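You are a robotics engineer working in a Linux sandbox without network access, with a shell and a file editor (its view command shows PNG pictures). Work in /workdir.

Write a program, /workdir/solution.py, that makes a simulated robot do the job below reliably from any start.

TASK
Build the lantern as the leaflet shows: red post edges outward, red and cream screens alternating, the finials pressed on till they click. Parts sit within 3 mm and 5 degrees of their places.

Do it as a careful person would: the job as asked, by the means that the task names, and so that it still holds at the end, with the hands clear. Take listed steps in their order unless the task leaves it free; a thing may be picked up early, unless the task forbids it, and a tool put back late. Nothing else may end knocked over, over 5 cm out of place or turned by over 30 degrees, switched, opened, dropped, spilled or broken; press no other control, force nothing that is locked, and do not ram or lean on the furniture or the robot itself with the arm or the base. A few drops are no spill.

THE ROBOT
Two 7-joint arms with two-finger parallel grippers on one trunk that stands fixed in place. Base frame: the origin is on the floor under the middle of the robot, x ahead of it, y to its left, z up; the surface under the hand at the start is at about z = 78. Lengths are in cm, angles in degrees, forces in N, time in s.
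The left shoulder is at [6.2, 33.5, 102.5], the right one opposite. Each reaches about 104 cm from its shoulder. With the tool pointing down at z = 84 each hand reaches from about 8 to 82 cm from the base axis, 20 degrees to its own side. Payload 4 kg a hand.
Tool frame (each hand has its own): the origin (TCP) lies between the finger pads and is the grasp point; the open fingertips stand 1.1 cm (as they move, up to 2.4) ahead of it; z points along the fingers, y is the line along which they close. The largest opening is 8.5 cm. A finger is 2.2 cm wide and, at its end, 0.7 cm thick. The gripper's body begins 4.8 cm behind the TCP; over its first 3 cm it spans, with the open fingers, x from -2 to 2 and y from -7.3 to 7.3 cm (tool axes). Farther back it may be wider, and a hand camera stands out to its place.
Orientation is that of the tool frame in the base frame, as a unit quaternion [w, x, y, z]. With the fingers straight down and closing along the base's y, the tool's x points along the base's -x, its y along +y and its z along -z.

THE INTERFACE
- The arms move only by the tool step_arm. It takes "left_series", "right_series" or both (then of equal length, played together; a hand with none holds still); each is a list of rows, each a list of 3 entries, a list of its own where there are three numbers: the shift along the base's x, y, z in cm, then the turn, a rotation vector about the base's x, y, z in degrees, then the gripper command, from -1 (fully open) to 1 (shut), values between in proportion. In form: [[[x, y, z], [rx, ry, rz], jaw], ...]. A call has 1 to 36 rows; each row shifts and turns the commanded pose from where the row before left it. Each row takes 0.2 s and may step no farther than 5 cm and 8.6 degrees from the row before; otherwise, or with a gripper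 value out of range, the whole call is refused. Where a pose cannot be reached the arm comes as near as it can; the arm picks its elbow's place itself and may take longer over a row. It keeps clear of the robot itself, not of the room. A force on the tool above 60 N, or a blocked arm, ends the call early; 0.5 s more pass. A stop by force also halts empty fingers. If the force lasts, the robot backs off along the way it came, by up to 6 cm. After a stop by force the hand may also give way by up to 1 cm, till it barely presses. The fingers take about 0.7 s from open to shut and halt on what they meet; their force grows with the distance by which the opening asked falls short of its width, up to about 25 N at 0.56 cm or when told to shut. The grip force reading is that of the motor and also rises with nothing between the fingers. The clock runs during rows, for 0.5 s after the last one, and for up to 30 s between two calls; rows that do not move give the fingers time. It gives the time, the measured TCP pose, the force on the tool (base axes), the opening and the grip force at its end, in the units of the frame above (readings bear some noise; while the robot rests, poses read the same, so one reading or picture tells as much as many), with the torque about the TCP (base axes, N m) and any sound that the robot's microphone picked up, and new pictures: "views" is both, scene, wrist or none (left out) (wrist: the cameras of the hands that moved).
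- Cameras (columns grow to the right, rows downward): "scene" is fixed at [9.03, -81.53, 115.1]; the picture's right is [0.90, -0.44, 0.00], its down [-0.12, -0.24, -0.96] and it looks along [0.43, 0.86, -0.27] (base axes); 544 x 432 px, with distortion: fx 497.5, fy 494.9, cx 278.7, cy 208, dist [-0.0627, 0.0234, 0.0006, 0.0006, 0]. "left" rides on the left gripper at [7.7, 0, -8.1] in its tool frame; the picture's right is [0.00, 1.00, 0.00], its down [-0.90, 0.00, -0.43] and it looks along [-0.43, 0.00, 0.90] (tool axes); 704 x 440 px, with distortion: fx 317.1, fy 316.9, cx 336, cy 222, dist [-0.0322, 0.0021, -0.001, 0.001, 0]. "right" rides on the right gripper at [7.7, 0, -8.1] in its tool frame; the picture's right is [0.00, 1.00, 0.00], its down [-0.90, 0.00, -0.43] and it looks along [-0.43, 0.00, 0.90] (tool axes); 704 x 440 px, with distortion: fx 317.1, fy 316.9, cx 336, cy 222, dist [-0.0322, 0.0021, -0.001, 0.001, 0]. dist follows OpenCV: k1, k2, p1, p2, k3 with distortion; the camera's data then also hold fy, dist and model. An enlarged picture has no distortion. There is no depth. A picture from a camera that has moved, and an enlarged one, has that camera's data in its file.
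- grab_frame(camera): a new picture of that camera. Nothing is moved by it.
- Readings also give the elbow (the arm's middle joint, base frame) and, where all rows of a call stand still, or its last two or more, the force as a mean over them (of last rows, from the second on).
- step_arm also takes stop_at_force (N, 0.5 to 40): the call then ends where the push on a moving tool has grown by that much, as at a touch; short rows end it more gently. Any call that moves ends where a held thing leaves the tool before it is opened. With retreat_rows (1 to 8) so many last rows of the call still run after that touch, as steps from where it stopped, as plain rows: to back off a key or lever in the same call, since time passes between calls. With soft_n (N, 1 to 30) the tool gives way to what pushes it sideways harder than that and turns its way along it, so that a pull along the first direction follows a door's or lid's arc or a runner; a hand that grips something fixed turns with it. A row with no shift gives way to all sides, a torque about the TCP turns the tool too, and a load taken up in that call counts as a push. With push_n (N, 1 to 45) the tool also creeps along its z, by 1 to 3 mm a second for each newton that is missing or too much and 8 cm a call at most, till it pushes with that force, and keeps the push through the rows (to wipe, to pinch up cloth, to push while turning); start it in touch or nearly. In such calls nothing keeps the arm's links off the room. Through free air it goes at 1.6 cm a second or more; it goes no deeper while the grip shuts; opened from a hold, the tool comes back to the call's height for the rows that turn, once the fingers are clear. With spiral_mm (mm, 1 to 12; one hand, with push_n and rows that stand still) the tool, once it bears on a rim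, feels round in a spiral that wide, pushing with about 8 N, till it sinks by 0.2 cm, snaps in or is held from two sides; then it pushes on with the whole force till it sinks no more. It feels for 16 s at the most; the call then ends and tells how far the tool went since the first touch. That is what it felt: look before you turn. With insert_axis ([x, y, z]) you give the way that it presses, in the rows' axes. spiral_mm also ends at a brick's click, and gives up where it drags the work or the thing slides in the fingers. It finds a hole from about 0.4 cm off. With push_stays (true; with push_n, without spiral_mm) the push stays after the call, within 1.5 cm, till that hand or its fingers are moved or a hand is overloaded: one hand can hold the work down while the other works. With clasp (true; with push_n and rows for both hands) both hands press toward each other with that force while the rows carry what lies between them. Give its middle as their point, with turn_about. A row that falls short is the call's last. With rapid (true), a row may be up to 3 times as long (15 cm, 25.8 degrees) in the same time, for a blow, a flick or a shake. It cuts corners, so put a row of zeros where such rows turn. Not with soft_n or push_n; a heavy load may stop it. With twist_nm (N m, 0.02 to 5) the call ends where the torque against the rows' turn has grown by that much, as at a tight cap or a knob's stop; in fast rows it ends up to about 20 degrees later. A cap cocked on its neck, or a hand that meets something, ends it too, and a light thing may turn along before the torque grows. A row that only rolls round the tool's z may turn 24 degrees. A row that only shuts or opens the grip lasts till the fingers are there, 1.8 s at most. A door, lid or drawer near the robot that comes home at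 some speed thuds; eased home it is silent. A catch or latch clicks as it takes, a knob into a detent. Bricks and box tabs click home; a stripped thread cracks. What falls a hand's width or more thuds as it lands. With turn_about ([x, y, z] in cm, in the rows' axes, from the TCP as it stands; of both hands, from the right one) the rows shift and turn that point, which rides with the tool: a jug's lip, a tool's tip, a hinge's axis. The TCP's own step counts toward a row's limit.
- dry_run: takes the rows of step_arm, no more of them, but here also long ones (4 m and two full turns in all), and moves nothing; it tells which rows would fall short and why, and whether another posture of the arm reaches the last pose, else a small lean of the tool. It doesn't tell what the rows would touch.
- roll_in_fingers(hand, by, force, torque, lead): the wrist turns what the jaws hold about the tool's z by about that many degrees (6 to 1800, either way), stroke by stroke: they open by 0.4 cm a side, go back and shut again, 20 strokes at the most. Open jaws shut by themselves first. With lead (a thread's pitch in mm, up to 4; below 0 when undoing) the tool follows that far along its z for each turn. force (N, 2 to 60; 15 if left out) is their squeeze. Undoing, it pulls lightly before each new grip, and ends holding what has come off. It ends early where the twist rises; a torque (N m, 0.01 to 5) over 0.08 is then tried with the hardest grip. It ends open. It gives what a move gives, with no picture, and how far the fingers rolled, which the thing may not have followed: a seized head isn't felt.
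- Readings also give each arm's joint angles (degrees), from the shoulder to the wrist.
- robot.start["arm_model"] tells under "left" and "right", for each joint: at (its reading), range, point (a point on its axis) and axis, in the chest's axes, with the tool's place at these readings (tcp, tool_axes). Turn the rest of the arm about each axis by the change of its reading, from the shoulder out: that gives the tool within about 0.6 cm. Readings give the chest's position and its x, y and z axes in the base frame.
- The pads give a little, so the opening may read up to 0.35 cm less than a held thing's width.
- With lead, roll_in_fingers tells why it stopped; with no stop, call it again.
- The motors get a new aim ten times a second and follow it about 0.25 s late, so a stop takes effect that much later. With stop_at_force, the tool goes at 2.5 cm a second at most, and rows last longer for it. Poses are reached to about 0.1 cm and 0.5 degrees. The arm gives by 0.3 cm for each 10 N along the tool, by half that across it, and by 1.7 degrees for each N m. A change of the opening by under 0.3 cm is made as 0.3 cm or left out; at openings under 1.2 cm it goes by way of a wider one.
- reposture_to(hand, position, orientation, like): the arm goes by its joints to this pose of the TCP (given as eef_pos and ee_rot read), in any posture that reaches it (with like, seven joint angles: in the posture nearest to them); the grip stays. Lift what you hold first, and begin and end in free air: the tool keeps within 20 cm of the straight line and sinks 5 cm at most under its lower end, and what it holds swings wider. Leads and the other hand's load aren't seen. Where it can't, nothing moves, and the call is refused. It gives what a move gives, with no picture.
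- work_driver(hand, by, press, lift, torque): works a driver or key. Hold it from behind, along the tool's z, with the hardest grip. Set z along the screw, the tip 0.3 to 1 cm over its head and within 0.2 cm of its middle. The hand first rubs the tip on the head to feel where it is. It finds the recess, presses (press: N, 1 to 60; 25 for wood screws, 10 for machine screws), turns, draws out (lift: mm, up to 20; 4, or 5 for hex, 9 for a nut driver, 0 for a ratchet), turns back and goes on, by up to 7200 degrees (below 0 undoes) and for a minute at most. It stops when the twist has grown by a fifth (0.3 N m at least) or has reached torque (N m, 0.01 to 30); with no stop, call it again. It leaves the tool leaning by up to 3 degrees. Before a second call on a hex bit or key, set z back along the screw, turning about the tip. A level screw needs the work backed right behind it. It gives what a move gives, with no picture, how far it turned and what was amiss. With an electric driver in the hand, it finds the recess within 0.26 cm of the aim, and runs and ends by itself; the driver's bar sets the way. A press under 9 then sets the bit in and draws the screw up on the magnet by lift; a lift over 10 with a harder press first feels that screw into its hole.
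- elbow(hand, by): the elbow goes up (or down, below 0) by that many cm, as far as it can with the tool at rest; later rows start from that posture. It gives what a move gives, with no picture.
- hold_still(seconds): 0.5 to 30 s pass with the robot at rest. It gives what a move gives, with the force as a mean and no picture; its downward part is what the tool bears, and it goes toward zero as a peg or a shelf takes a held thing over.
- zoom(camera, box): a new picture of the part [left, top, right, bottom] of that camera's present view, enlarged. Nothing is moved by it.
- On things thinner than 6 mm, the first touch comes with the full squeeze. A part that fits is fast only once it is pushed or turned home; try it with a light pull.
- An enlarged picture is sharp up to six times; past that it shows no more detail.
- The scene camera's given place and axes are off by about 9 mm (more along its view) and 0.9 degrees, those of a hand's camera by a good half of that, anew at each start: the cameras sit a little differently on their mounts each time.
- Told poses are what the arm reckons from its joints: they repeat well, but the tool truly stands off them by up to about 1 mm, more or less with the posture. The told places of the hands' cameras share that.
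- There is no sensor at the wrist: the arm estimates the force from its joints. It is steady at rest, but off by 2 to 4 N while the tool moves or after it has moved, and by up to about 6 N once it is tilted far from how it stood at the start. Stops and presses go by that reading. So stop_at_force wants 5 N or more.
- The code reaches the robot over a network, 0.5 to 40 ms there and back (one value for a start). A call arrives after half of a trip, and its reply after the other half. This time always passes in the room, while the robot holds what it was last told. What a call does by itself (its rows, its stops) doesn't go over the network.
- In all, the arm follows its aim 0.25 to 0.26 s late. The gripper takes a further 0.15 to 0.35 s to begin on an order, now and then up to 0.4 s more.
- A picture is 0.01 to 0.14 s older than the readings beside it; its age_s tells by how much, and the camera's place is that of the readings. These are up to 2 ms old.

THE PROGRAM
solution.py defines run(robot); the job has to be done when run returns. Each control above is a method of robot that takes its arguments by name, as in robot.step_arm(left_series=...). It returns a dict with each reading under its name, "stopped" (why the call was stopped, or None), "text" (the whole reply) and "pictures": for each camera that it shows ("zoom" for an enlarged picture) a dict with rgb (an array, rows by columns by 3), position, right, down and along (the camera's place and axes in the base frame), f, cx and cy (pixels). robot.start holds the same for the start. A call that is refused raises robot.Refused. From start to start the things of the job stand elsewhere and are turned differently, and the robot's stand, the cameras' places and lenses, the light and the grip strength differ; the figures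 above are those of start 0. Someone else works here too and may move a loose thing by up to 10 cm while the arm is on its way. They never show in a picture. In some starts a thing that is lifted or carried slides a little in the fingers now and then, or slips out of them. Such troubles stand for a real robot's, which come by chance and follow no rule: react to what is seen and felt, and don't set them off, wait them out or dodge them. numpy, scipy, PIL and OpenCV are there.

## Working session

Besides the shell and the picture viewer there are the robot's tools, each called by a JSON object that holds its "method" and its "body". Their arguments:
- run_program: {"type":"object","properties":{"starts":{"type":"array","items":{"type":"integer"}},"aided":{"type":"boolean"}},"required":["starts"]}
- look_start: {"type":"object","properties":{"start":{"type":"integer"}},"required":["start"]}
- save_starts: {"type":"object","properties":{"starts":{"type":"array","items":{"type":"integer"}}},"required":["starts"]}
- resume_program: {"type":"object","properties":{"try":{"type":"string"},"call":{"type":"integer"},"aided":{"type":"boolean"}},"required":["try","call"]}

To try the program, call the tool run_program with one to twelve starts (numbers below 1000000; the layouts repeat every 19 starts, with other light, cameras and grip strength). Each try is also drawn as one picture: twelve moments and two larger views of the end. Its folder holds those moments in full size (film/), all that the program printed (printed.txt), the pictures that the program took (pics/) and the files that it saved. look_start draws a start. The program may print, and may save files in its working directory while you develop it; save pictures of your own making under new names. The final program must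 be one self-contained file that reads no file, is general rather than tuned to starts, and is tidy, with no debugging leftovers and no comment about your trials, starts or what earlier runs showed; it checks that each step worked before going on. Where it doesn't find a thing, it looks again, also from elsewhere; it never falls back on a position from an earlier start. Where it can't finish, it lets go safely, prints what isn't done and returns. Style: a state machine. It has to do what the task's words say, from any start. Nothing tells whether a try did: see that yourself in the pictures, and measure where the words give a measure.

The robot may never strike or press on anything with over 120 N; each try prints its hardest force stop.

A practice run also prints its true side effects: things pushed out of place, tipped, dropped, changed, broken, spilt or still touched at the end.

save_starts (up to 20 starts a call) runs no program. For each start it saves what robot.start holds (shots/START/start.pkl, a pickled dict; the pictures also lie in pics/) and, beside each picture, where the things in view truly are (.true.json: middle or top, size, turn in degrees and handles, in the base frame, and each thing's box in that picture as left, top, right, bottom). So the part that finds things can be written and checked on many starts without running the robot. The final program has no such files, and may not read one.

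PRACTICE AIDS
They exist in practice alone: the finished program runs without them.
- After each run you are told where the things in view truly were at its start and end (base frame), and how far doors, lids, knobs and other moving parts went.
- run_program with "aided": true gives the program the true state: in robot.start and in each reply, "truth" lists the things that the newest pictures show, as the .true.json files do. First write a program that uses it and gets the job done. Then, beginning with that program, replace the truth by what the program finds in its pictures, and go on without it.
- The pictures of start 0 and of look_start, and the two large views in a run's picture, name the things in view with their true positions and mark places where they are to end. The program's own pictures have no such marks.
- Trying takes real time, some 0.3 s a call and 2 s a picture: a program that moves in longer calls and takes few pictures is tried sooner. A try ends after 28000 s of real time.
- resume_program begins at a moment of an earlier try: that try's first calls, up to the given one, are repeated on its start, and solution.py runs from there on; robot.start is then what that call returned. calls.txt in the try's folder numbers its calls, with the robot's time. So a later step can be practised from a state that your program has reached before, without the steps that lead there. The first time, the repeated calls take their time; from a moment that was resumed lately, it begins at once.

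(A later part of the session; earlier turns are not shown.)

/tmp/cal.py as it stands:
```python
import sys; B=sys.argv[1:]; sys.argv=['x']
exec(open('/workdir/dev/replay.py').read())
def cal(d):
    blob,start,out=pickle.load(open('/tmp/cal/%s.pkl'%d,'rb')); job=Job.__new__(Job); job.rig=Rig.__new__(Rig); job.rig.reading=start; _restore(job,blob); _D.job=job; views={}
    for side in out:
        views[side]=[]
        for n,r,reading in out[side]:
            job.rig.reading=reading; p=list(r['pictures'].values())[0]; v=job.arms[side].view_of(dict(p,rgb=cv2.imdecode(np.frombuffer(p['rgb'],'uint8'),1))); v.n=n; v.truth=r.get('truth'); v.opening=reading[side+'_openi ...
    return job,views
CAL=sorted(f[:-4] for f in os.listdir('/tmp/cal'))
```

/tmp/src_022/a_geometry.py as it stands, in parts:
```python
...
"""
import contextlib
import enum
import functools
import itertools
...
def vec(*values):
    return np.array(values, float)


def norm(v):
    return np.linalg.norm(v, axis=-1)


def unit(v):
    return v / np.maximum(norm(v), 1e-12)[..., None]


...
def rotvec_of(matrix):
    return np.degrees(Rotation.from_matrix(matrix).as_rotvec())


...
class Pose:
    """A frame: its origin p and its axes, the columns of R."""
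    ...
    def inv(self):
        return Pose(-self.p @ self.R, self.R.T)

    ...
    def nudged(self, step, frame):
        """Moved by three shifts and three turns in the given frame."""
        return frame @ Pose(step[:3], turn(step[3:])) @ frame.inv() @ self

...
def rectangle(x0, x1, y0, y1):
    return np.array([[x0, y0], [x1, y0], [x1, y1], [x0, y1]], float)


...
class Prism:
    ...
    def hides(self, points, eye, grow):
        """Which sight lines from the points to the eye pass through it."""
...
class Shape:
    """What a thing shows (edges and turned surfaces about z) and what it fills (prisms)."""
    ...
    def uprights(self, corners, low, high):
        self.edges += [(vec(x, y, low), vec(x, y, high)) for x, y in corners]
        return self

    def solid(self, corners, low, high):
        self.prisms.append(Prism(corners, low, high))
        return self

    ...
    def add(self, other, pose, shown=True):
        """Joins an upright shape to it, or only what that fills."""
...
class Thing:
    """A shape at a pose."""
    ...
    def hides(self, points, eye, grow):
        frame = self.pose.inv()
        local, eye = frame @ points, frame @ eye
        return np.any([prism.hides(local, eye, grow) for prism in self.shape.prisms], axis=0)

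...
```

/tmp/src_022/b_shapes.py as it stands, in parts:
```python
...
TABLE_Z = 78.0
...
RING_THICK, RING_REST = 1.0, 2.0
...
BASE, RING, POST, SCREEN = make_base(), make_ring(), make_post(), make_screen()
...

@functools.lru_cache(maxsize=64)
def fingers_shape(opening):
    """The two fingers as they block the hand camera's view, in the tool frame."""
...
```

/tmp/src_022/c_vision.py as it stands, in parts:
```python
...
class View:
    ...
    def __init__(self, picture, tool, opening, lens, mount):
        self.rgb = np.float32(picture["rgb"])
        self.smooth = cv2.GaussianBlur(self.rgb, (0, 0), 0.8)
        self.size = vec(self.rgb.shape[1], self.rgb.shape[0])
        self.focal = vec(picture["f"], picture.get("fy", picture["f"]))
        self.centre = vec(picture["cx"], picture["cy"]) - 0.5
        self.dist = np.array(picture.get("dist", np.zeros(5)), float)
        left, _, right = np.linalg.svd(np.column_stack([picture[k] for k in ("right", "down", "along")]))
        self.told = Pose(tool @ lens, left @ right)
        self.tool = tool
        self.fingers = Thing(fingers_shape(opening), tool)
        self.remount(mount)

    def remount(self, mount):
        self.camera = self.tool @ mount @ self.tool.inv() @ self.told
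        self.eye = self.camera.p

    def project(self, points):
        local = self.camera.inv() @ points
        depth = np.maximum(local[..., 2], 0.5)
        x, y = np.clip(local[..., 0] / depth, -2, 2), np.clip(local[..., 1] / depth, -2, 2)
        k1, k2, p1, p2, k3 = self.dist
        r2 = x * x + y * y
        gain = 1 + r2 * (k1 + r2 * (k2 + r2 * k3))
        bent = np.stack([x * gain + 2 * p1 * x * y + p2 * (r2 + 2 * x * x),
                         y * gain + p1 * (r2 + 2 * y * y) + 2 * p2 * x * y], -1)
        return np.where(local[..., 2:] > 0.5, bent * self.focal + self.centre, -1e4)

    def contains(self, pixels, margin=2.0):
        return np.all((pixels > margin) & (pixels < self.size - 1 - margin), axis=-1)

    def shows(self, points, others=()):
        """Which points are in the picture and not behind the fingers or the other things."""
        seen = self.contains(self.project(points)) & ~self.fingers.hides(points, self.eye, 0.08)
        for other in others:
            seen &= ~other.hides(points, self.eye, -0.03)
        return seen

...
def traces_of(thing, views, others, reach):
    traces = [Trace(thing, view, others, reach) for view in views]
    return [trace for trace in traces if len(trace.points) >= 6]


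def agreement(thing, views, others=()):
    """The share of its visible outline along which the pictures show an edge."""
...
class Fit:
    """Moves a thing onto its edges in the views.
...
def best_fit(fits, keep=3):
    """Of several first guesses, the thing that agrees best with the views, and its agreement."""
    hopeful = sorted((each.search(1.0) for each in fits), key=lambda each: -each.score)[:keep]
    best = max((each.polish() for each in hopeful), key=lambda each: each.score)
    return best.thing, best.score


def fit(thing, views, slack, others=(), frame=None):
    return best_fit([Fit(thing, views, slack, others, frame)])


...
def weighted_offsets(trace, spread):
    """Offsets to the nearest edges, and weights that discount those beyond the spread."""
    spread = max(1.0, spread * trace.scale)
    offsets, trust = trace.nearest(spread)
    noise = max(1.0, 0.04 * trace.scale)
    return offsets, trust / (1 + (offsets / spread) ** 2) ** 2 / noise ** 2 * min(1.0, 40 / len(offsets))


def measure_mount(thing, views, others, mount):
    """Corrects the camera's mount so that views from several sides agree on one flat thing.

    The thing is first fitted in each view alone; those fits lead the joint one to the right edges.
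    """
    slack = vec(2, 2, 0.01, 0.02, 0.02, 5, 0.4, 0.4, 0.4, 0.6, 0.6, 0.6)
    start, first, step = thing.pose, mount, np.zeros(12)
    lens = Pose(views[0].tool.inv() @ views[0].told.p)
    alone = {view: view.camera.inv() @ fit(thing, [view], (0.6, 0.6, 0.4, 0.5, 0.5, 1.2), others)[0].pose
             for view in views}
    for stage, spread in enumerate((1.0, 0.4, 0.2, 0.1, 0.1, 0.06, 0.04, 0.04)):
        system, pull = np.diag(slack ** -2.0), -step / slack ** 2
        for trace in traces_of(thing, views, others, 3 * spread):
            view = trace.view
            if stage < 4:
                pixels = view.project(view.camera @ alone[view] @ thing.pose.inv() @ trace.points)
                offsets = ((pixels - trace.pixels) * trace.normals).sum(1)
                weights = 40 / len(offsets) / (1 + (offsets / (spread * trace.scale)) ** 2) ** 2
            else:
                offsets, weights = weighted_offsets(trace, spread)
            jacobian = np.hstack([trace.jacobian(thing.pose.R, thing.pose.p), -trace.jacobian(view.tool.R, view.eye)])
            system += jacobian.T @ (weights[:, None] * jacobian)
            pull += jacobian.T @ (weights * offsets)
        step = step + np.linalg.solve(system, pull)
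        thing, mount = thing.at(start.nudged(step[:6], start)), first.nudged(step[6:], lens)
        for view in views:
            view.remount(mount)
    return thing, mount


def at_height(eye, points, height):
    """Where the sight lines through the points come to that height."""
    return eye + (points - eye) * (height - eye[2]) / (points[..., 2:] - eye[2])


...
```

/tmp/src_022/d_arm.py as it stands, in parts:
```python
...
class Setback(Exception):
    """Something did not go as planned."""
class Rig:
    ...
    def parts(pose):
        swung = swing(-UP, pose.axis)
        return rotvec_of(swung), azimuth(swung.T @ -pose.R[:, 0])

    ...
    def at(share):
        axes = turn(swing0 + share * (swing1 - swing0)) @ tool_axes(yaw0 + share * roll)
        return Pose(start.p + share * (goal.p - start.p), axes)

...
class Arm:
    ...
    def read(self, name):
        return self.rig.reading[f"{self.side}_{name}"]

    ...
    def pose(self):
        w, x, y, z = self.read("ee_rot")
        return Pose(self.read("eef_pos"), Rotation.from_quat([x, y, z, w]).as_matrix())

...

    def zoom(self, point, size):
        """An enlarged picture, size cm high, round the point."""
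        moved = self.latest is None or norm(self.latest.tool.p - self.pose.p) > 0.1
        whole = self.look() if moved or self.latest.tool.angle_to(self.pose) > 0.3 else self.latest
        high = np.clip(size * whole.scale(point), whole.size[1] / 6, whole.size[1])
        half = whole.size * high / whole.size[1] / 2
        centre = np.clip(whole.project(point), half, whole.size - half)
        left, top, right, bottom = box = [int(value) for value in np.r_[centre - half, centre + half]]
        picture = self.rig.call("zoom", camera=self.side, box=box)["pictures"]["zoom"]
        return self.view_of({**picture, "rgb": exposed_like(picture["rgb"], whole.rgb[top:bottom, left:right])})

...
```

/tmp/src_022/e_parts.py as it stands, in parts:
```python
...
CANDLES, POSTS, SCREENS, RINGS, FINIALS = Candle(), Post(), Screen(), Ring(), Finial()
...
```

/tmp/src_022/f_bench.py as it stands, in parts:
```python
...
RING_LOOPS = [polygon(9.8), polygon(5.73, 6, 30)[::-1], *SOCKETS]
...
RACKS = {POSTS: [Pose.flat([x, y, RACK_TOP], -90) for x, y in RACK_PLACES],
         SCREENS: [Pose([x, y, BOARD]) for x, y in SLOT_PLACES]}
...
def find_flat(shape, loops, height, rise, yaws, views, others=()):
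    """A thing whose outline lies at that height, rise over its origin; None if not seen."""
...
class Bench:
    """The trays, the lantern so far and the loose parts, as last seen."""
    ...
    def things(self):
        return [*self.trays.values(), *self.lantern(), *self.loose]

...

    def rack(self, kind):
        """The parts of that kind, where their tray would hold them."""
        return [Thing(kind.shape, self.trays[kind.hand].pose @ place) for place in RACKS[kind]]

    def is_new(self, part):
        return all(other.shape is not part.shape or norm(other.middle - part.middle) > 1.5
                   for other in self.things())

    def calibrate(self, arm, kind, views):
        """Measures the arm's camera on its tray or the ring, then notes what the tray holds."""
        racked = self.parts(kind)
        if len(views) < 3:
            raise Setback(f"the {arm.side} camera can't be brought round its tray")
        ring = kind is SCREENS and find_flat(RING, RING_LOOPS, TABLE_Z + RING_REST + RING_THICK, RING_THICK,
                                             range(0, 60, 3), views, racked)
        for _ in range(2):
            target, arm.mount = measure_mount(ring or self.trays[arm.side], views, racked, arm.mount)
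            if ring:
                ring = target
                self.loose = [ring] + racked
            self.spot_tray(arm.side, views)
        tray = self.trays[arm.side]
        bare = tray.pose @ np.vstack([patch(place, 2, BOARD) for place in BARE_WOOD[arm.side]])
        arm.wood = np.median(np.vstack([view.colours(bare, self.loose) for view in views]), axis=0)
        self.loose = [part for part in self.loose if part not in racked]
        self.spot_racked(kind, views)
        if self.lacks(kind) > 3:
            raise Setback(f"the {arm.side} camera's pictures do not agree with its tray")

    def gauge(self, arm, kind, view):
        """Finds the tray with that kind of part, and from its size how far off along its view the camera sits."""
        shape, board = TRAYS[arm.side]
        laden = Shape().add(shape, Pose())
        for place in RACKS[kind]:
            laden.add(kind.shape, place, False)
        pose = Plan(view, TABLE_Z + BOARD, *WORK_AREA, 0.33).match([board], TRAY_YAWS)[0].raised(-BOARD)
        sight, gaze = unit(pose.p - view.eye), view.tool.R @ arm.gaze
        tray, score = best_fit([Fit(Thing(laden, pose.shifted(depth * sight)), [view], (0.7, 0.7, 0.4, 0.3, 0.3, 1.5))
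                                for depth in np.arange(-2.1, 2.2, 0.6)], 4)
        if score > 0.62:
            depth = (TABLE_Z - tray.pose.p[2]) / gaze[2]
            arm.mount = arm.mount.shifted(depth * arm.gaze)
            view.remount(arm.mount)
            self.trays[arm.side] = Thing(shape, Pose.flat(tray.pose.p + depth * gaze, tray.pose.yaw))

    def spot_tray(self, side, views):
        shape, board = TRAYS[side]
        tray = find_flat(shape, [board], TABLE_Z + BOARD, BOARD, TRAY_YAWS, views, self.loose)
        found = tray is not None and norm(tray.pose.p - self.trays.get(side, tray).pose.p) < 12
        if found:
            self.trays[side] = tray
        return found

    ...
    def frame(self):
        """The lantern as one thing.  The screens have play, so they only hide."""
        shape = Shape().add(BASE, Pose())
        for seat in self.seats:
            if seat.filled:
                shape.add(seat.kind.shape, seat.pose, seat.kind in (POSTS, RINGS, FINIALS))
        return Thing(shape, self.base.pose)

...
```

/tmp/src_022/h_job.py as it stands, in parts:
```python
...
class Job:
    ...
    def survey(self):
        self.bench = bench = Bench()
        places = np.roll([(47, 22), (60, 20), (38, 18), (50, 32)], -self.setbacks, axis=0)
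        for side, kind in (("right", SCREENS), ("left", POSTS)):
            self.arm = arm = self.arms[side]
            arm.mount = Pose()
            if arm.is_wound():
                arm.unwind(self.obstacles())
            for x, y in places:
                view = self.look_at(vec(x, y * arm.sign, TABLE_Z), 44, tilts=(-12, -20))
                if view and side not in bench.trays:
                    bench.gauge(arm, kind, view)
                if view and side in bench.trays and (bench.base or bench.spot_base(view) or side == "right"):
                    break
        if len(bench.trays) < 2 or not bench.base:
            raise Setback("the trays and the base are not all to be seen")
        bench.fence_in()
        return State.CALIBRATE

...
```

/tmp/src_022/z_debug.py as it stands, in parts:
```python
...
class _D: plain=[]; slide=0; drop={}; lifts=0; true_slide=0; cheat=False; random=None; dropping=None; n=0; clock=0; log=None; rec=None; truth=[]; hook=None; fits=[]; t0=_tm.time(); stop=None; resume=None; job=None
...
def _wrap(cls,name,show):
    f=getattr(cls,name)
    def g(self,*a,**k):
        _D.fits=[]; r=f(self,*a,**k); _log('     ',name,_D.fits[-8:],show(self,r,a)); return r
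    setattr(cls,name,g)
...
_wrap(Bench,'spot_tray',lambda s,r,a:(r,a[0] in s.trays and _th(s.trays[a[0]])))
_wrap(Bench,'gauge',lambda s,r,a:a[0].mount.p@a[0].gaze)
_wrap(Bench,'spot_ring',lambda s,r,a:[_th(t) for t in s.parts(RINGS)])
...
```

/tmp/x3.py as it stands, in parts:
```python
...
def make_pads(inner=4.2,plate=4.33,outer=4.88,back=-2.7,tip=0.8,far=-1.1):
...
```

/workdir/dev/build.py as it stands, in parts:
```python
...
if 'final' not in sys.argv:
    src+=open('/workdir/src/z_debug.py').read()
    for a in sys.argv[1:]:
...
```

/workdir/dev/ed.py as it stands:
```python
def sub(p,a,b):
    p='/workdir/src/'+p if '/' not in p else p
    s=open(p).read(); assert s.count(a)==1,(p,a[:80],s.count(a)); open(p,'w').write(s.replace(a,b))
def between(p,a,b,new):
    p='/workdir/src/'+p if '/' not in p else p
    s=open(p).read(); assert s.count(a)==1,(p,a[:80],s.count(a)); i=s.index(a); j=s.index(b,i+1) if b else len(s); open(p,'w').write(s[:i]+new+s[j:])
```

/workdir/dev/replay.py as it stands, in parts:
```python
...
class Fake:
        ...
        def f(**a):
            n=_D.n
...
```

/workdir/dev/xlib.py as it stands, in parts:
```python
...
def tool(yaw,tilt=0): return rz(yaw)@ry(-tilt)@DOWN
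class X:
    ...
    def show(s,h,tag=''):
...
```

View /tmp/a.png

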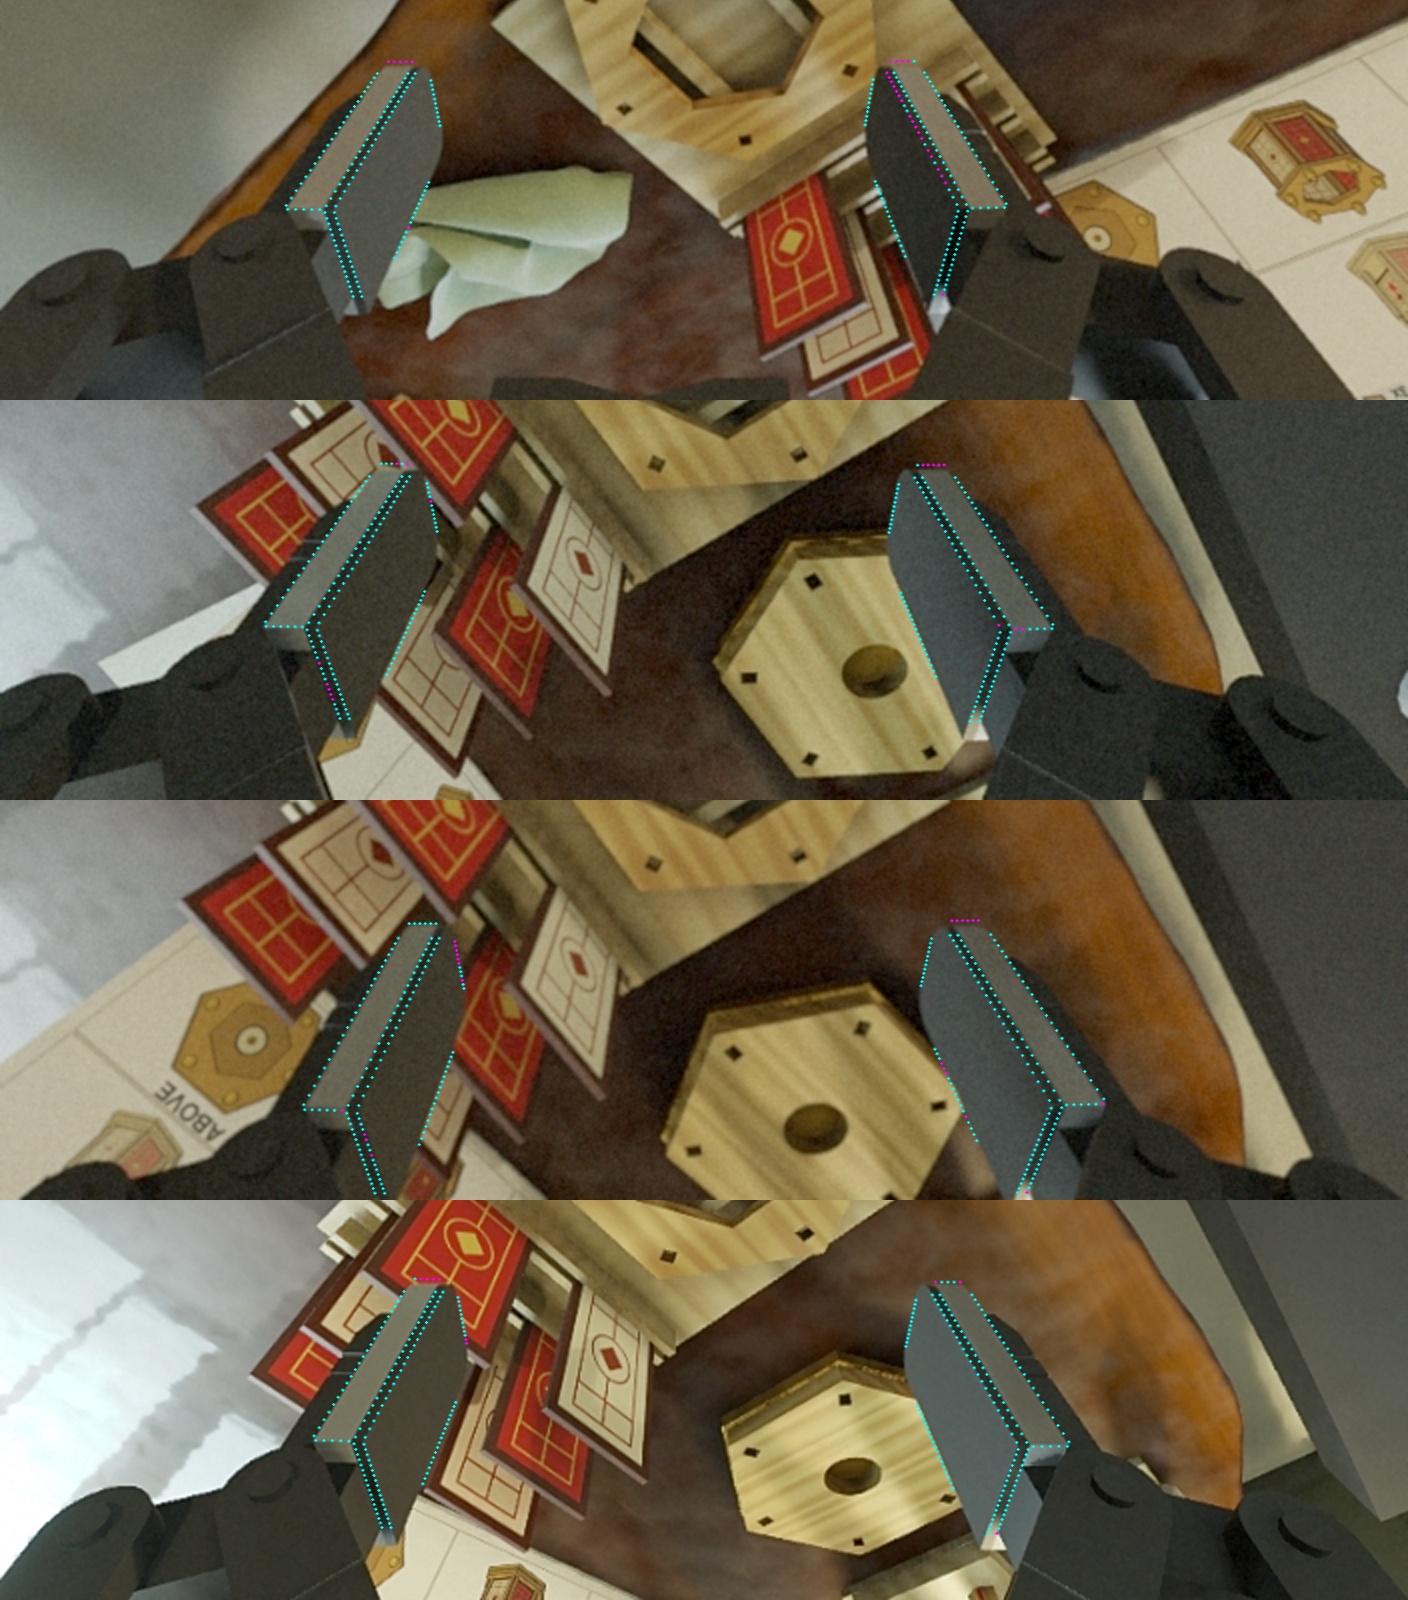

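```bash
cd /workdir; cat > /tmp/e2.py <<'EOF'
exec(open('/workdir/dev/ed.py').read())
sub('a_geometry.py','import contextlib\n','import contextlib\nimport copy\n')
sub('b_shapes.py','''@functools.lru_cache(maxsize=64)
def hand_balls(''','''def make_pads():
    """The edges of the fully open pads that the hand camera sees, in the tool frame."""
    shape, back = Shape(), -2.77
    for inner, joint, outer in np.outer((1, -1), (4.2, 4.35, 4.86)):
        shape.solid(rectangle(-1.1, 1.1, *sorted((inner, outer))), back, 0.65)
        shape.uprights([(1.1, inner), (1.1, joint), (1.1, outer)], back, 0.4).uprights([(-1.1, inner)], back + 1, 0)
        shape.edges += [(vec(1.1, joint, z), vec(1.1, outer, z)) for z in (back, 0.65)]
        shape.edges += [(vec(1.1, y, back), vec(-0.7, y, back)) for y in (inner, joint)]
        shape.edges += [(vec(0.6, inner, 0.93), vec(-0.6, inner, 0.93))]
    return shape


PADS = make_pads()


@functools.lru_cache(maxsize=64)
def hand_balls(''')
sub('c_vision.py','''        self.fingers = Thing(fingers_shape(opening), tool)
        self.remount(mount)
''','''        self.fingers = [Thing(fingers_shape(opening), tool)]
        self.remount(mount)
''')
sub('c_vision.py','''    def project(self, points):''','''    def of_hand(self, mount):
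        """The same view in the tool's frame, for looking at the fingers themselves."""
        view = copy.copy(self)
        view.told, view.tool, view.fingers = self.tool.inv() @ self.told, Pose(), []
        view.remount(mount)
        return view

    def project(self, points):''')
sub('c_vision.py','''        seen = self.contains(self.project(points)) & ~self.fingers.hides(points, self.eye, 0.08)
        for other in others:
            seen &= ~other.hides(points, self.eye, -0.03)
''','''        seen = self.contains(self.project(points))
        for other in [*self.fingers, *others]:
            seen &= ~other.hides(points, self.eye, 0.08 if other in self.fingers else -0.03)
''')
sub('c_vision.py','''def measure_mount(thing, views, others, mount):''','''def mount_by_pads(views, mount, rough=False):
    """Shifts the camera's mount so that the open pads show where they are."""
    own = [view.of_hand(mount) for view in views]
    sight = unit(own[0].eye)
    starts = np.arange(-2.0, 2.1, 0.4) if rough else [0]
    slack = (0.3, 0.3, 0.3, 0, 0, 0) if rough else (0.1, 0.1, 0.1, 0, 0, 0)
    pads, score = best_fit([Fit(Thing(PADS, Pose(depth * sight)), own, slack) for depth in starts], 4)
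    mount = pads.pose.inv() @ mount if score > 0.6 else mount
    for view in views:
        view.remount(mount)
    return mount


def measure_mount(thing, views, others, mount):''')
EOF
python3 /tmp/e2.py; grep -n "\.fingers\b" src/*.py dev/*.py | grep -v "^src/c_vision"; cat > /tmp/x4.py <<'EOF'
exec(open('/tmp/cal.py').read())
import time
for d in CAL[int(B[0])::2]:
    job,views=cal(d); out=''
    for side in views:
        arm=job.arms[side]; vs=views[side][:5]; P=vec(0,0,-1)
        ref=mount_by_pads(vs,arm.mount); out+=' | %s %.2f :'%(ref@P-P,_D.fits[-1])
        for v in vs:
            t0=time.time(); m=mount_by_pads([v],Pose(),True); out+=' %.2f(%.2f)'%(norm(m@P-ref@P),_D.fits[-1])
    print(d,out,'%.1f'%(time.time()-t0))
EOF
(python3 /tmp/x4.py 0 > /tmp/o0 2>&1 & python3 /tmp/x4.py 1 > /tmp/o1 2>&1; wait); cat /tmp/o0 /tmp/o1
```

```text
018_start1  | [-0.07  0.32 -0.85] 0.85 : 0.02(0.87) 0.01(0.86) 0.01(0.83) 0.02(0.82) 0.02(0.87) | [ 0.19  0.05 -0.  ] 0.87 : 0.01(0.81) 0.02(0.89) 0.01(0.92) 0.01(0.83) 0.00(0.91) 0.4
018_start14  | [ 0.37 -0.33  0.35] 0.83 : 0.01(0.81) 0.02(0.86) 0.00(0.80) 0.17(0.67) 0.61(0.56) | [ 0.18  0.09 -0.24] 0.82 : 0.01(0.80) 0.01(0.85) 0.02(0.82) 0.01(0.72) 0.01(0.88) 0.4
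018_start18  | [-0.59 -0.6   0.02] 0.85 : 0.84(0.53) 0.84(0.59) 0.01(0.85) 0.52(0.61) 0.01(0.90) | [ 0.28  0.43 -0.03] 0.88 : 0.03(0.80) 0.01(0.88) 0.02(0.92) 0.02(0.85) 0.03(0.89) 0.2
018_start4  | [-0.19  0.3  -0.01] 0.84 : 0.01(0.81) 0.01(0.84) 0.01(0.81) 0.01(0.88) 0.01(0.84) | [-0.56 -0.14  0.53] 0.85 : 0.01(0.80) 0.01(0.89) 0.02(0.88) 0.01(0.79) 0.01(0.88) 0.4
018_start7  | [-0.14  0.33  0.14] 0.90 : 0.01(0.88) 0.03(0.93) 0.01(0.86) 0.02(0.95) 0.03(0.90) | [-0.23  0.02 -0.24] 0.84 : 0.02(0.79) 0.01(0.87) 0.03(0.85) 0.02(0.77) 0.02(0.88) 0.2
019_start11  | [-0.37 -0.4   0.37] 0.88 : 0.03(0.79) 0.02(0.89) 0.03(0.89) 0.02(0.85) 0.03(0.87) | [-0.35  0.19  0.08] 0.82 : 0.02(0.80) 0.01(0.83) 0.01(0.87) 0.01(0.81) 0.02(0.87) 0.2
019_start16  | [ 0.17 -0.23 -0.36] 0.88 : 0.02(0.88) 0.01(0.90) 0.02(0.88) 0.05(0.88) 0.03(0.92) | [-0.42 -0.24  0.28] 0.88 : 0.00(0.82) 0.01(0.92) 0.03(0.91) 0.02(0.83) 0.01(0.92) 0.2
019_start20  | [-0.54  0.28  0.58] 0.86 : 0.03(0.74) 0.02(0.85) 0.05(0.73) 0.01(0.79) 0.05(0.78) | [-0.04  0.05 -0.54] 0.85 : 0.02(0.81) 0.01(0.86) 0.01(0.89) 0.01(0.82) 0.01(0.89) 0.4
019_start22  | [ 0.52 -0.41 -0.67] 0.85 : 0.01(0.83) 0.01(0.87) 0.02(0.81) 0.01(0.89) 0.01(0.86) | [-0.    0.01  0.66] 0.87 : 0.02(0.81) 0.01(0.89) 0.01(0.91) 0.01(0.81) 0.01(0.91) 0.4
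019_start24  | [-0.78  0.36  0.33] 0.89 : 0.01(0.91) 0.01(0.92) 0.02(0.87) 0.01(0.89) 0.03(0.87) | [ 0.19 -0.25 -0.57] 0.81 : 0.01(0.79) 0.01(0.86) 0.01(0.85) 0.01(0.72) 0.00(0.85) 0.4
021_start12  | [-0.43  0.26 -0.19] 0.87 : 0.01(0.83) 0.01(0.89) 0.00(0.85) 0.02(0.92) 0.02(0.87) | [ 0.16  0.97 -0.14] 0.84 : 0.99(0.35) 0.99(0.45) 0.99(0.49) 0.99(0.48) 0.99(0.45) 0.3
021_start21  | [0.01 0.41 0.78] 0.86 : 0.03(0.84) 0.15(0.68) 0.14(0.62) 0.02(0.92) 0.17(0.63) | [-0.29 -0.32  0.79] 0.89 : 0.01(0.86) 0.02(0.92) 0.01(0.93) 0.01(0.84) 0.03(0.93) 0.4
021_start23  | [-0.07  0.44  0.6 ] 0.81 : 0.02(0.82) 0.01(0.87) 0.75(0.52) 0.04(0.91) 0.01(0.85) | [ 0.47  0.07 -0.11] 0.50 : 1.00(0.84) 0.97(0.90) 0.99(0.88) 0.99(0.89) 1.00(0.79) 0.2
021_start26  | [-0.04 -0.08 -0.35] 0.88 : 0.01(0.86) 0.02(0.90) 0.01(0.83) 0.01(0.92) 0.01(0.87) | [-0.31  0.44  0.25] 0.84 : 0.02(0.80) 0.02(0.90) 0.02(0.89) 0.01(0.80) 0.01(0.90) 0.2
021_start28  | [0.05 0.34 0.27] 0.87 : 0.03(0.91) 0.00(0.85) 0.03(0.85) 0.02(0.81) 0.03(0.87) | [-0.18  0.24 -0.44] 0.82 : 0.03(0.81) 0.02(0.84) 0.02(0.84) 0.03(0.75) 0.03(0.85) 0.4
022_start21  | [0.01 0.41 0.77] 0.87 : 0.15(0.63) 0.16(0.68) 0.88(0.52) 0.01(0.93) 0.15(0.64) | [-0.29 -0.32  0.8 ] 0.89 : 0.01(0.86) 0.02(0.92) 0.01(0.93) 0.03(0.85) 0.02(0.93) 0.4
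022_start25  | [-0.41 -0.17  1.31] 0.85 : 1.38(0.50) 0.07(0.79) 0.09(0.77) 0.11(0.73) 0.04(0.80) | [ 0.02  0.07 -0.67] 0.86 : 0.02(0.81) 0.02(0.84) 0.02(0.90) 0.02(0.82) 0.02(0.88) 0.2
022_start31  | [-0.61 -0.03 -0.04] 0.83 : 0.04(0.90) 0.02(0.83) 0.02(0.82) 0.02(0.86) 0.02(0.88) | [-0.24  0.    0.48] 0.88 : 0.04(0.75) 0.04(0.76) 0.06(0.77) 0.04(0.83) 0.02(0.87) 0.2
022_start33  | [-0.41 -0.09  0.99] 0.84 : 0.02(0.82) 0.02(0.84) 0.01(0.80) 0.01(0.89) 0.01(0.84) | [-0.1   0.18  1.19] 0.90 : 1.21(0.56) 1.21(0.59) 1.21(0.58) 1.21(0.54) 1.21(0.58) 0.4
022_start35  | [ 0.2  -0.14 -0.74] 0.41 : 1.35(0.86) 1.36(0.81) 1.35(0.76) 1.35(0.77) 1.35(0.85) | [-0.69  0.37  0.24] 0.88 : 0.01(0.83) 0.01(0.90) 0.01(0.92) 0.02(0.86) 0.01(0.93) 0.4
022_start37  | [ 0.32  0.11 -0.57] 0.79 : 0.00(0.86) 0.03(0.82) 0.02(0.83) 0.01(0.82) 0.02(0.88) | [-0.44  0.21  0.63] 0.81 : 0.03(0.76) 0.00(0.85) 0.02(0.84) 0.03(0.77) 0.01(0.84) 0.2
018_start12  | [-0.43  0.27 -0.19] 0.87 : 0.01(0.85) 0.02(0.90) 0.02(0.84) 0.02(0.91) 0.03(0.87) | [ 0.16  0.97 -0.14] 0.84 : 0.99(0.47) 0.99(0.44) 0.99(0.49) 0.99(0.48) 0.99(0.39) 0.5
018_start16  | [ 0.17 -0.23 -0.36] 0.88 : 0.02(0.87) 0.01(0.91) 0.02(0.88) 0.03(0.87) 0.04(0.91) | [-0.42 -0.24  0.28] 0.87 : 0.02(0.82) 0.01(0.91) 0.02(0.92) 0.02(0.83) 0.01(0.92) 0.4
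018_start2  | [-0.45  0.42  0.02] 0.85 : 0.02(0.87) 0.03(0.80) 0.02(0.80) 0.18(0.68) 0.02(0.85) | [-0.05 -0.07 -0.39] 0.85 : 0.01(0.81) 0.02(0.88) 0.02(0.90) 0.01(0.82) 0.00(0.87) 0.2
018_start5  | [-0.11 -0.07  0.47] 0.83 : 0.03(0.88) 0.02(0.84) 0.01(0.84) 0.03(0.86) 0.01(0.88) | [-0.23  0.14  0.26] 0.82 : 0.01(0.78) 0.02(0.86) 0.01(0.86) 0.00(0.76) 0.02(0.85) 0.3
018_start9  | [ 0.45  0.27 -1.03] 0.82 : 0.02(0.82) 0.02(0.86) 0.01(0.86) 0.01(0.85) 0.01(0.89) | [-0.45  0.45 -0.24] 0.87 : 0.02(0.80) 0.68(0.58) 0.02(0.90) 0.02(0.80) 0.02(0.88) 0.3
019_start12  | [-0.43  0.26 -0.19] 0.86 : 0.01(0.83) 0.02(0.88) 0.03(0.85) 0.02(0.91) 0.02(0.88) | [ 0.17  0.96 -0.15] 0.82 : 0.99(0.47) 0.99(0.44) 0.99(0.49) 0.99(0.50) 0.99(0.45) 0.2
019_start17  | [-0.43 -0.16  0.53] 0.88 : 0.02(0.81) 0.02(0.91) 0.17(0.72) 0.00(0.88) 0.01(0.91) | [ 0.15 -0.58 -0.32] 0.83 : 0.01(0.76) 0.03(0.84) 0.01(0.89) 0.02(0.76) 0.03(0.87) 0.2
019_start21  | [0.01 0.41 0.78] 0.86 : 0.15(0.63) 0.15(0.70) 0.14(0.63) 0.02(0.92) 0.15(0.63) | [-0.29 -0.32  0.8 ] 0.89 : 0.02(0.86) 0.01(0.91) 0.01(0.93) 0.02(0.85) 0.03(0.93) 0.4
019_start23  | [-0.07  0.43  0.61] 0.85 : 0.75(0.60) 0.01(0.86) 0.02(0.82) 0.18(0.66) 0.01(0.87) | [ 0.67  0.2  -1.09] 0.82 : 0.02(0.81) 0.04(0.87) 0.03(0.90) 0.01(0.80) 0.02(0.88) 0.4
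019_start25  | [-0.21 -0.12 -0.11] 0.32 : 1.46(0.74) 1.45(0.83) 1.44(0.82) 1.46(0.75) 1.35(0.82) | [ 0.02  0.06 -0.67] 0.86 : 0.01(0.81) 0.01(0.85) 0.02(0.89) 0.01(0.84) 0.02(0.87) 0.4
021_start17  | [-0.43 -0.16  0.53] 0.89 : 0.02(0.81) 0.02(0.91) 0.01(0.90) 0.00(0.88) 0.01(0.90) | [ 0.15 -0.6  -0.32] 0.84 : 0.00(0.78) 0.03(0.85) 0.02(0.88) 0.02(0.76) 0.03(0.87) 0.3
021_start22  | [ 0.52 -0.41 -0.67] 0.85 : 0.01(0.84) 0.02(0.87) 0.01(0.82) 0.02(0.89) 0.02(0.86) | [-0.    0.01  0.66] 0.87 : 0.02(0.81) 0.01(0.89) 0.01(0.91) 0.01(0.82) 0.01(0.91) 0.2
021_start25  | [ 0.43 -0.08 -0.35] 0.21 : 1.89(0.75) 1.80(0.79) 1.88(0.83) 1.79(0.79) 1.79(0.83) | [ 0.02  0.05 -0.67] 0.86 : 0.01(0.82) 0.02(0.86) 0.04(0.89) 0.01(0.82) 0.01(0.87) 0.2
021_start27  | [-0.21  0.54 -0.17] 0.81 : 0.01(0.72) 0.01(0.84) 0.01(0.79) 0.01(0.80) 0.01(0.89) | [-0.05  0.3  -0.52] 0.88 : 0.02(0.81) 0.02(0.87) 0.01(0.89) 0.01(0.85) 0.01(0.93) 0.3
021_start29  | [-0.41  0.23 -0.08] 0.87 : 0.02(0.81) 0.01(0.88) 0.03(0.86) 0.02(0.92) 0.02(0.91) | [-0.6   0.36  0.78] 0.89 : 0.02(0.81) 0.00(0.89) 0.02(0.86) 0.03(0.91) 0.03(0.92) 0.4
022_start23  | [-0.08  0.44  0.6 ] 0.85 : 0.75(0.59) 0.03(0.85) 0.75(0.52) 0.16(0.66) 0.01(0.87) | [ 0.68  0.2  -1.08] 0.80 : 0.03(0.83) 0.03(0.88) 0.03(0.90) 0.01(0.79) 0.03(0.88) 0.4
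022_start30  | [0.04 0.6  0.04] 0.83 : 0.03(0.69) 0.01(0.89) 0.03(0.84) 0.03(0.87) 0.02(0.88) | [-0.22 -0.65  0.44] 0.82 : 0.08(0.64) 0.82(0.55) 0.17(0.71) 0.82(0.54) 0.82(0.51) 0.2
022_start32  | [ 0.54  0.19 -0.64] 0.79 : 0.01(0.69) 0.02(0.80) 0.03(0.77) 0.03(0.84) 0.02(0.84) | [-0.41  0.28  0.04] 0.86 : 0.03(0.79) 0.02(0.87) 0.03(0.86) 0.04(0.82) 0.02(0.88) 0.3
022_start34  | [-0.72  0.09  0.1 ] 0.77 : 0.03(0.82) 0.02(0.85) 0.02(0.78) 0.02(0.89) 0.02(0.87) | [-0.31 -0.12  0.61] 0.85 : 0.04(0.82) 0.01(0.92) 0.02(0.90) 0.05(0.82) 0.02(0.93) 0.4
022_start36  | [-0.43 -0.77  0.29] 0.80 : 0.92(0.51) 0.92(0.41) 0.92(0.49) 0.92(0.48) 0.92(0.46) | [ 0.89 -0.09 -0.5 ] 0.88 : 0.01(0.85) 0.02(0.90) 0.02(0.91) 0.05(0.83) 0.02(0.90) 0.4
022_start38  | [-0.4   0.26 -0.28] 0.88 : 0.02(0.85) 0.01(0.90) 0.01(0.87) 0.01(0.93) 0.02(0.87) | [ 0.    0.07 -0.22] 0.80 : 0.01(0.80) 0.01(0.85) 0.01(0.85) 0.04(0.75) 0.02(0.85) 0.4
```

```bash
cd /workdir; cat > /tmp/e3.py <<'EOF'
exec(open('/workdir/dev/ed.py').read())
between('c_vision.py','def mount_by_pads(','def at_height(','''def mount_by_pads(views, mount, rough=False):
    """Shifts the camera's mount so that the open pads show where they are; None if they don't show."""
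    own = [view.of_hand(mount) for view in views]
    lattice = np.array(list(itertools.product(range(-4, 5), repeat=3)))
    starts = 0.5 * lattice[norm(lattice / [2.4, 2.4, 4.2]) <= rough] @ own[0].camera.R.T
    slack = vec(1, 1, 1, 0, 0, 0) * (0.2 if rough else 0.06)
    pads, score = best_fit([Fit(Thing(PADS, Pose(start)), own, slack) for start in starts], 5)
    return pads.pose.inv() @ mount if score > 0.6 else None


def mount_by_target(thing, views, others, mount):
    """Turns the camera's mount about the pads so that views from several sides agree on one flat thing.

    The thing is first fitted in each view alone; those fits lead the joint one to the right edges.
    """
    slack = vec(2, 2, 0.1, 0.02, 0.02, 5, 0.01, 0.005, 0.01, 0.5, 0.5, 0.5)
    start, first, step = thing.pose, mount, np.zeros(12)
    pads = Pose(Thing(PADS, Pose()).middle)
    alone = {view: view.camera.inv() @ fit(thing, [view], (0.6, 0.6, 0.3, 0.5, 0.5, 1.2), others)[0].pose
             for view in views}
    for stage, spread in enumerate((1.0, 0.4, 0.2, 0.1, 0.1, 0.06, 0.04, 0.04)):
        system, pull = np.diag(slack ** -2.0), -step / slack ** 2
        for trace in traces_of(thing, views, others, 3 * spread):
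            view = trace.view
            if stage < 4:
                pixels = view.project(view.camera @ alone[view] @ thing.pose.inv() @ trace.points)
                offsets = ((pixels - trace.pixels) * trace.normals).sum(1)
                weights = 40 / len(offsets) / (1 + (offsets / (spread * trace.scale)) ** 2) ** 2
            else:
                offsets, weights = weighted_offsets(trace, spread)
            jacobian = np.hstack([trace.jacobian(thing.pose.R, thing.pose.p),
                                  -trace.jacobian(view.tool.R, view.tool @ pads.p)])
            system += jacobian.T @ (weights[:, None] * jacobian)
            pull += jacobian.T @ (weights * offsets)
        step = step + np.linalg.solve(system, pull)
        thing, mount = thing.at(start.nudged(step[:6], start)), first.nudged(step[6:], pads)
        for view in views:
            view.remount(mount)
    return thing, mount


''')
sub('d_arm.py','''    def zoom(self, point, size):''','''    def gauge(self, views, rough=False):
        """Corrects the camera's place on the hand by how the open pads show in the views."""
        mount = mount_by_pads(views, Pose() if rough else self.mount, rough)
        if mount is None:
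            raise Setback(f"the {self.side} camera does not show its fingers clearly")
        self.mount = mount
        for view in views:
            view.remount(mount)

    def zoom(self, point, size):''')
F='f_bench.py'
between(F,'    def gauge(self, arm, kind, view):','    def spot_tray(','')
between(F,'    def rack(self, kind):','    def is_new(self','''    def rack(self, kind):
        """The parts of that kind, where their tray would hold them."""
        return [Thing(kind.shape, self.trays[kind.hand].pose @ place) for place in RACKS[kind]]

''')
between(F,'        ring = kind is SCREENS and find_flat(','        tray = self.trays[arm.side]\n','''        arm.gauge(views, rough=True)
        ring = kind is SCREENS and find_flat(RING, RING_LOOPS, TABLE_Z + RING_REST + RING_THICK, RING_THICK,
                                             range(0, 60, 3), views, racked)
        for _ in range(2):
            target, arm.mount = mount_by_target(ring or self.trays[arm.side], views, racked, arm.mount)
            arm.gauge(views)
            if ring:
                ring = target
                self.loose = [ring] + racked
            self.spot_tray(arm.side, views)
''')
F='h_job.py'
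sub(F,'''        for side, kind in (("right", SCREENS), ("left", POSTS)):
            self.arm = arm = self.arms[side]
            arm.mount = Pose()
''','''        for side in ("right", "left"):
            self.arm = arm = self.arms[side]
''')
sub(F,'''                    bench.gauge(arm, kind, view)
''','''                    arm.gauge([view], rough=True)
                    bench.spot_tray(side, [view])
''')
sub('z_debug.py',"_wrap(Bench,'gauge',lambda s,r,a:a[0].mount.p@a[0].gaze)","_wrap(Arm,'gauge',lambda s,r,a:s.mount@s.lens-s.lens)")
EOF
python3 /tmp/e3.py; cat > /tmp/x5.py <<'EOF'
exec(open('/tmp/cal.py').read())
import time
seen=set()
for d in [d for d in CAL[::-1] if d.split('_')[1] not in seen and not seen.add(d.split('_')[1])][int(B[0])::2]:
    job,views=cal(d); out=''; b=Bench(); old=job.bench
    for side,kind in (('right',SCREENS),('left',POSTS)):
        arm=job.arms[side]; P=vec(0,0,-1); was=arm.mount
        t=b.trays
        first=views[side][0]; t0=time.time(); arm.gauge([first],True); s0=_D.fits[-1]; m0=arm.mount; ok=b.spot_tray(side,[first]); s1=_D.fits[-1] if _D.fits else 0
        if not ok: b.trays[side]=old.trays[side]
        vs=[v for v in views[side] if abs(norm(v.eye-old.trays[side].pose@[-6 if side=='left' else 3,0,2])-35)<2.5][:4]
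        b.loose+=b.rack(kind); b.calibrate(arm,kind,vs); far=arm.lens+35*arm.gaze
        tr=agreement(b.trays[side],vs,b.loose); ra=np.mean([agreement(p,vs,b.things()[:0]+[o for o in b.things() if o is not p]) for p in b.loose if p.shape is kind.shape])
        new=arm.mount
        for v in vs: v.remount(was)
        tr0=agreement(old.trays[side],vs,old.loose); ra0=np.mean([agreement(p,vs,[o for o in old.things() if o is not p]) for p in old.loose if p.shape is kind.shape] or [0])
        out+=' | %.2f %.2f %s %.2f far%s rot%s tray %.2f>%.2f rack %.2f>%.2f'%(s0,norm(m0@P-new@P),'ok' if ok else 'NO',s1,new@far-was@far,rotvec_of(new.R),tr0,tr,ra0,ra)
        if side=='right': out+=' z%.2f'%(b.parts(RINGS)[0].pose.p[2]-80 if b.parts(RINGS) else 9)
    print(d[4:],out,'%.0f'%(time.time()-t0),flush=True)
EOF
(python3 /tmp/x5.py 0 > /tmp/o0 2>&1 & python3 /tmp/x5.py 1 > /tmp/o1 2>&1; wait); cat /tmp/o0 /tmp/o1
```

```text
Still running in the background as job /tmp/bash_jobs.1000/9fb1803680c8 (pid 8623).
```

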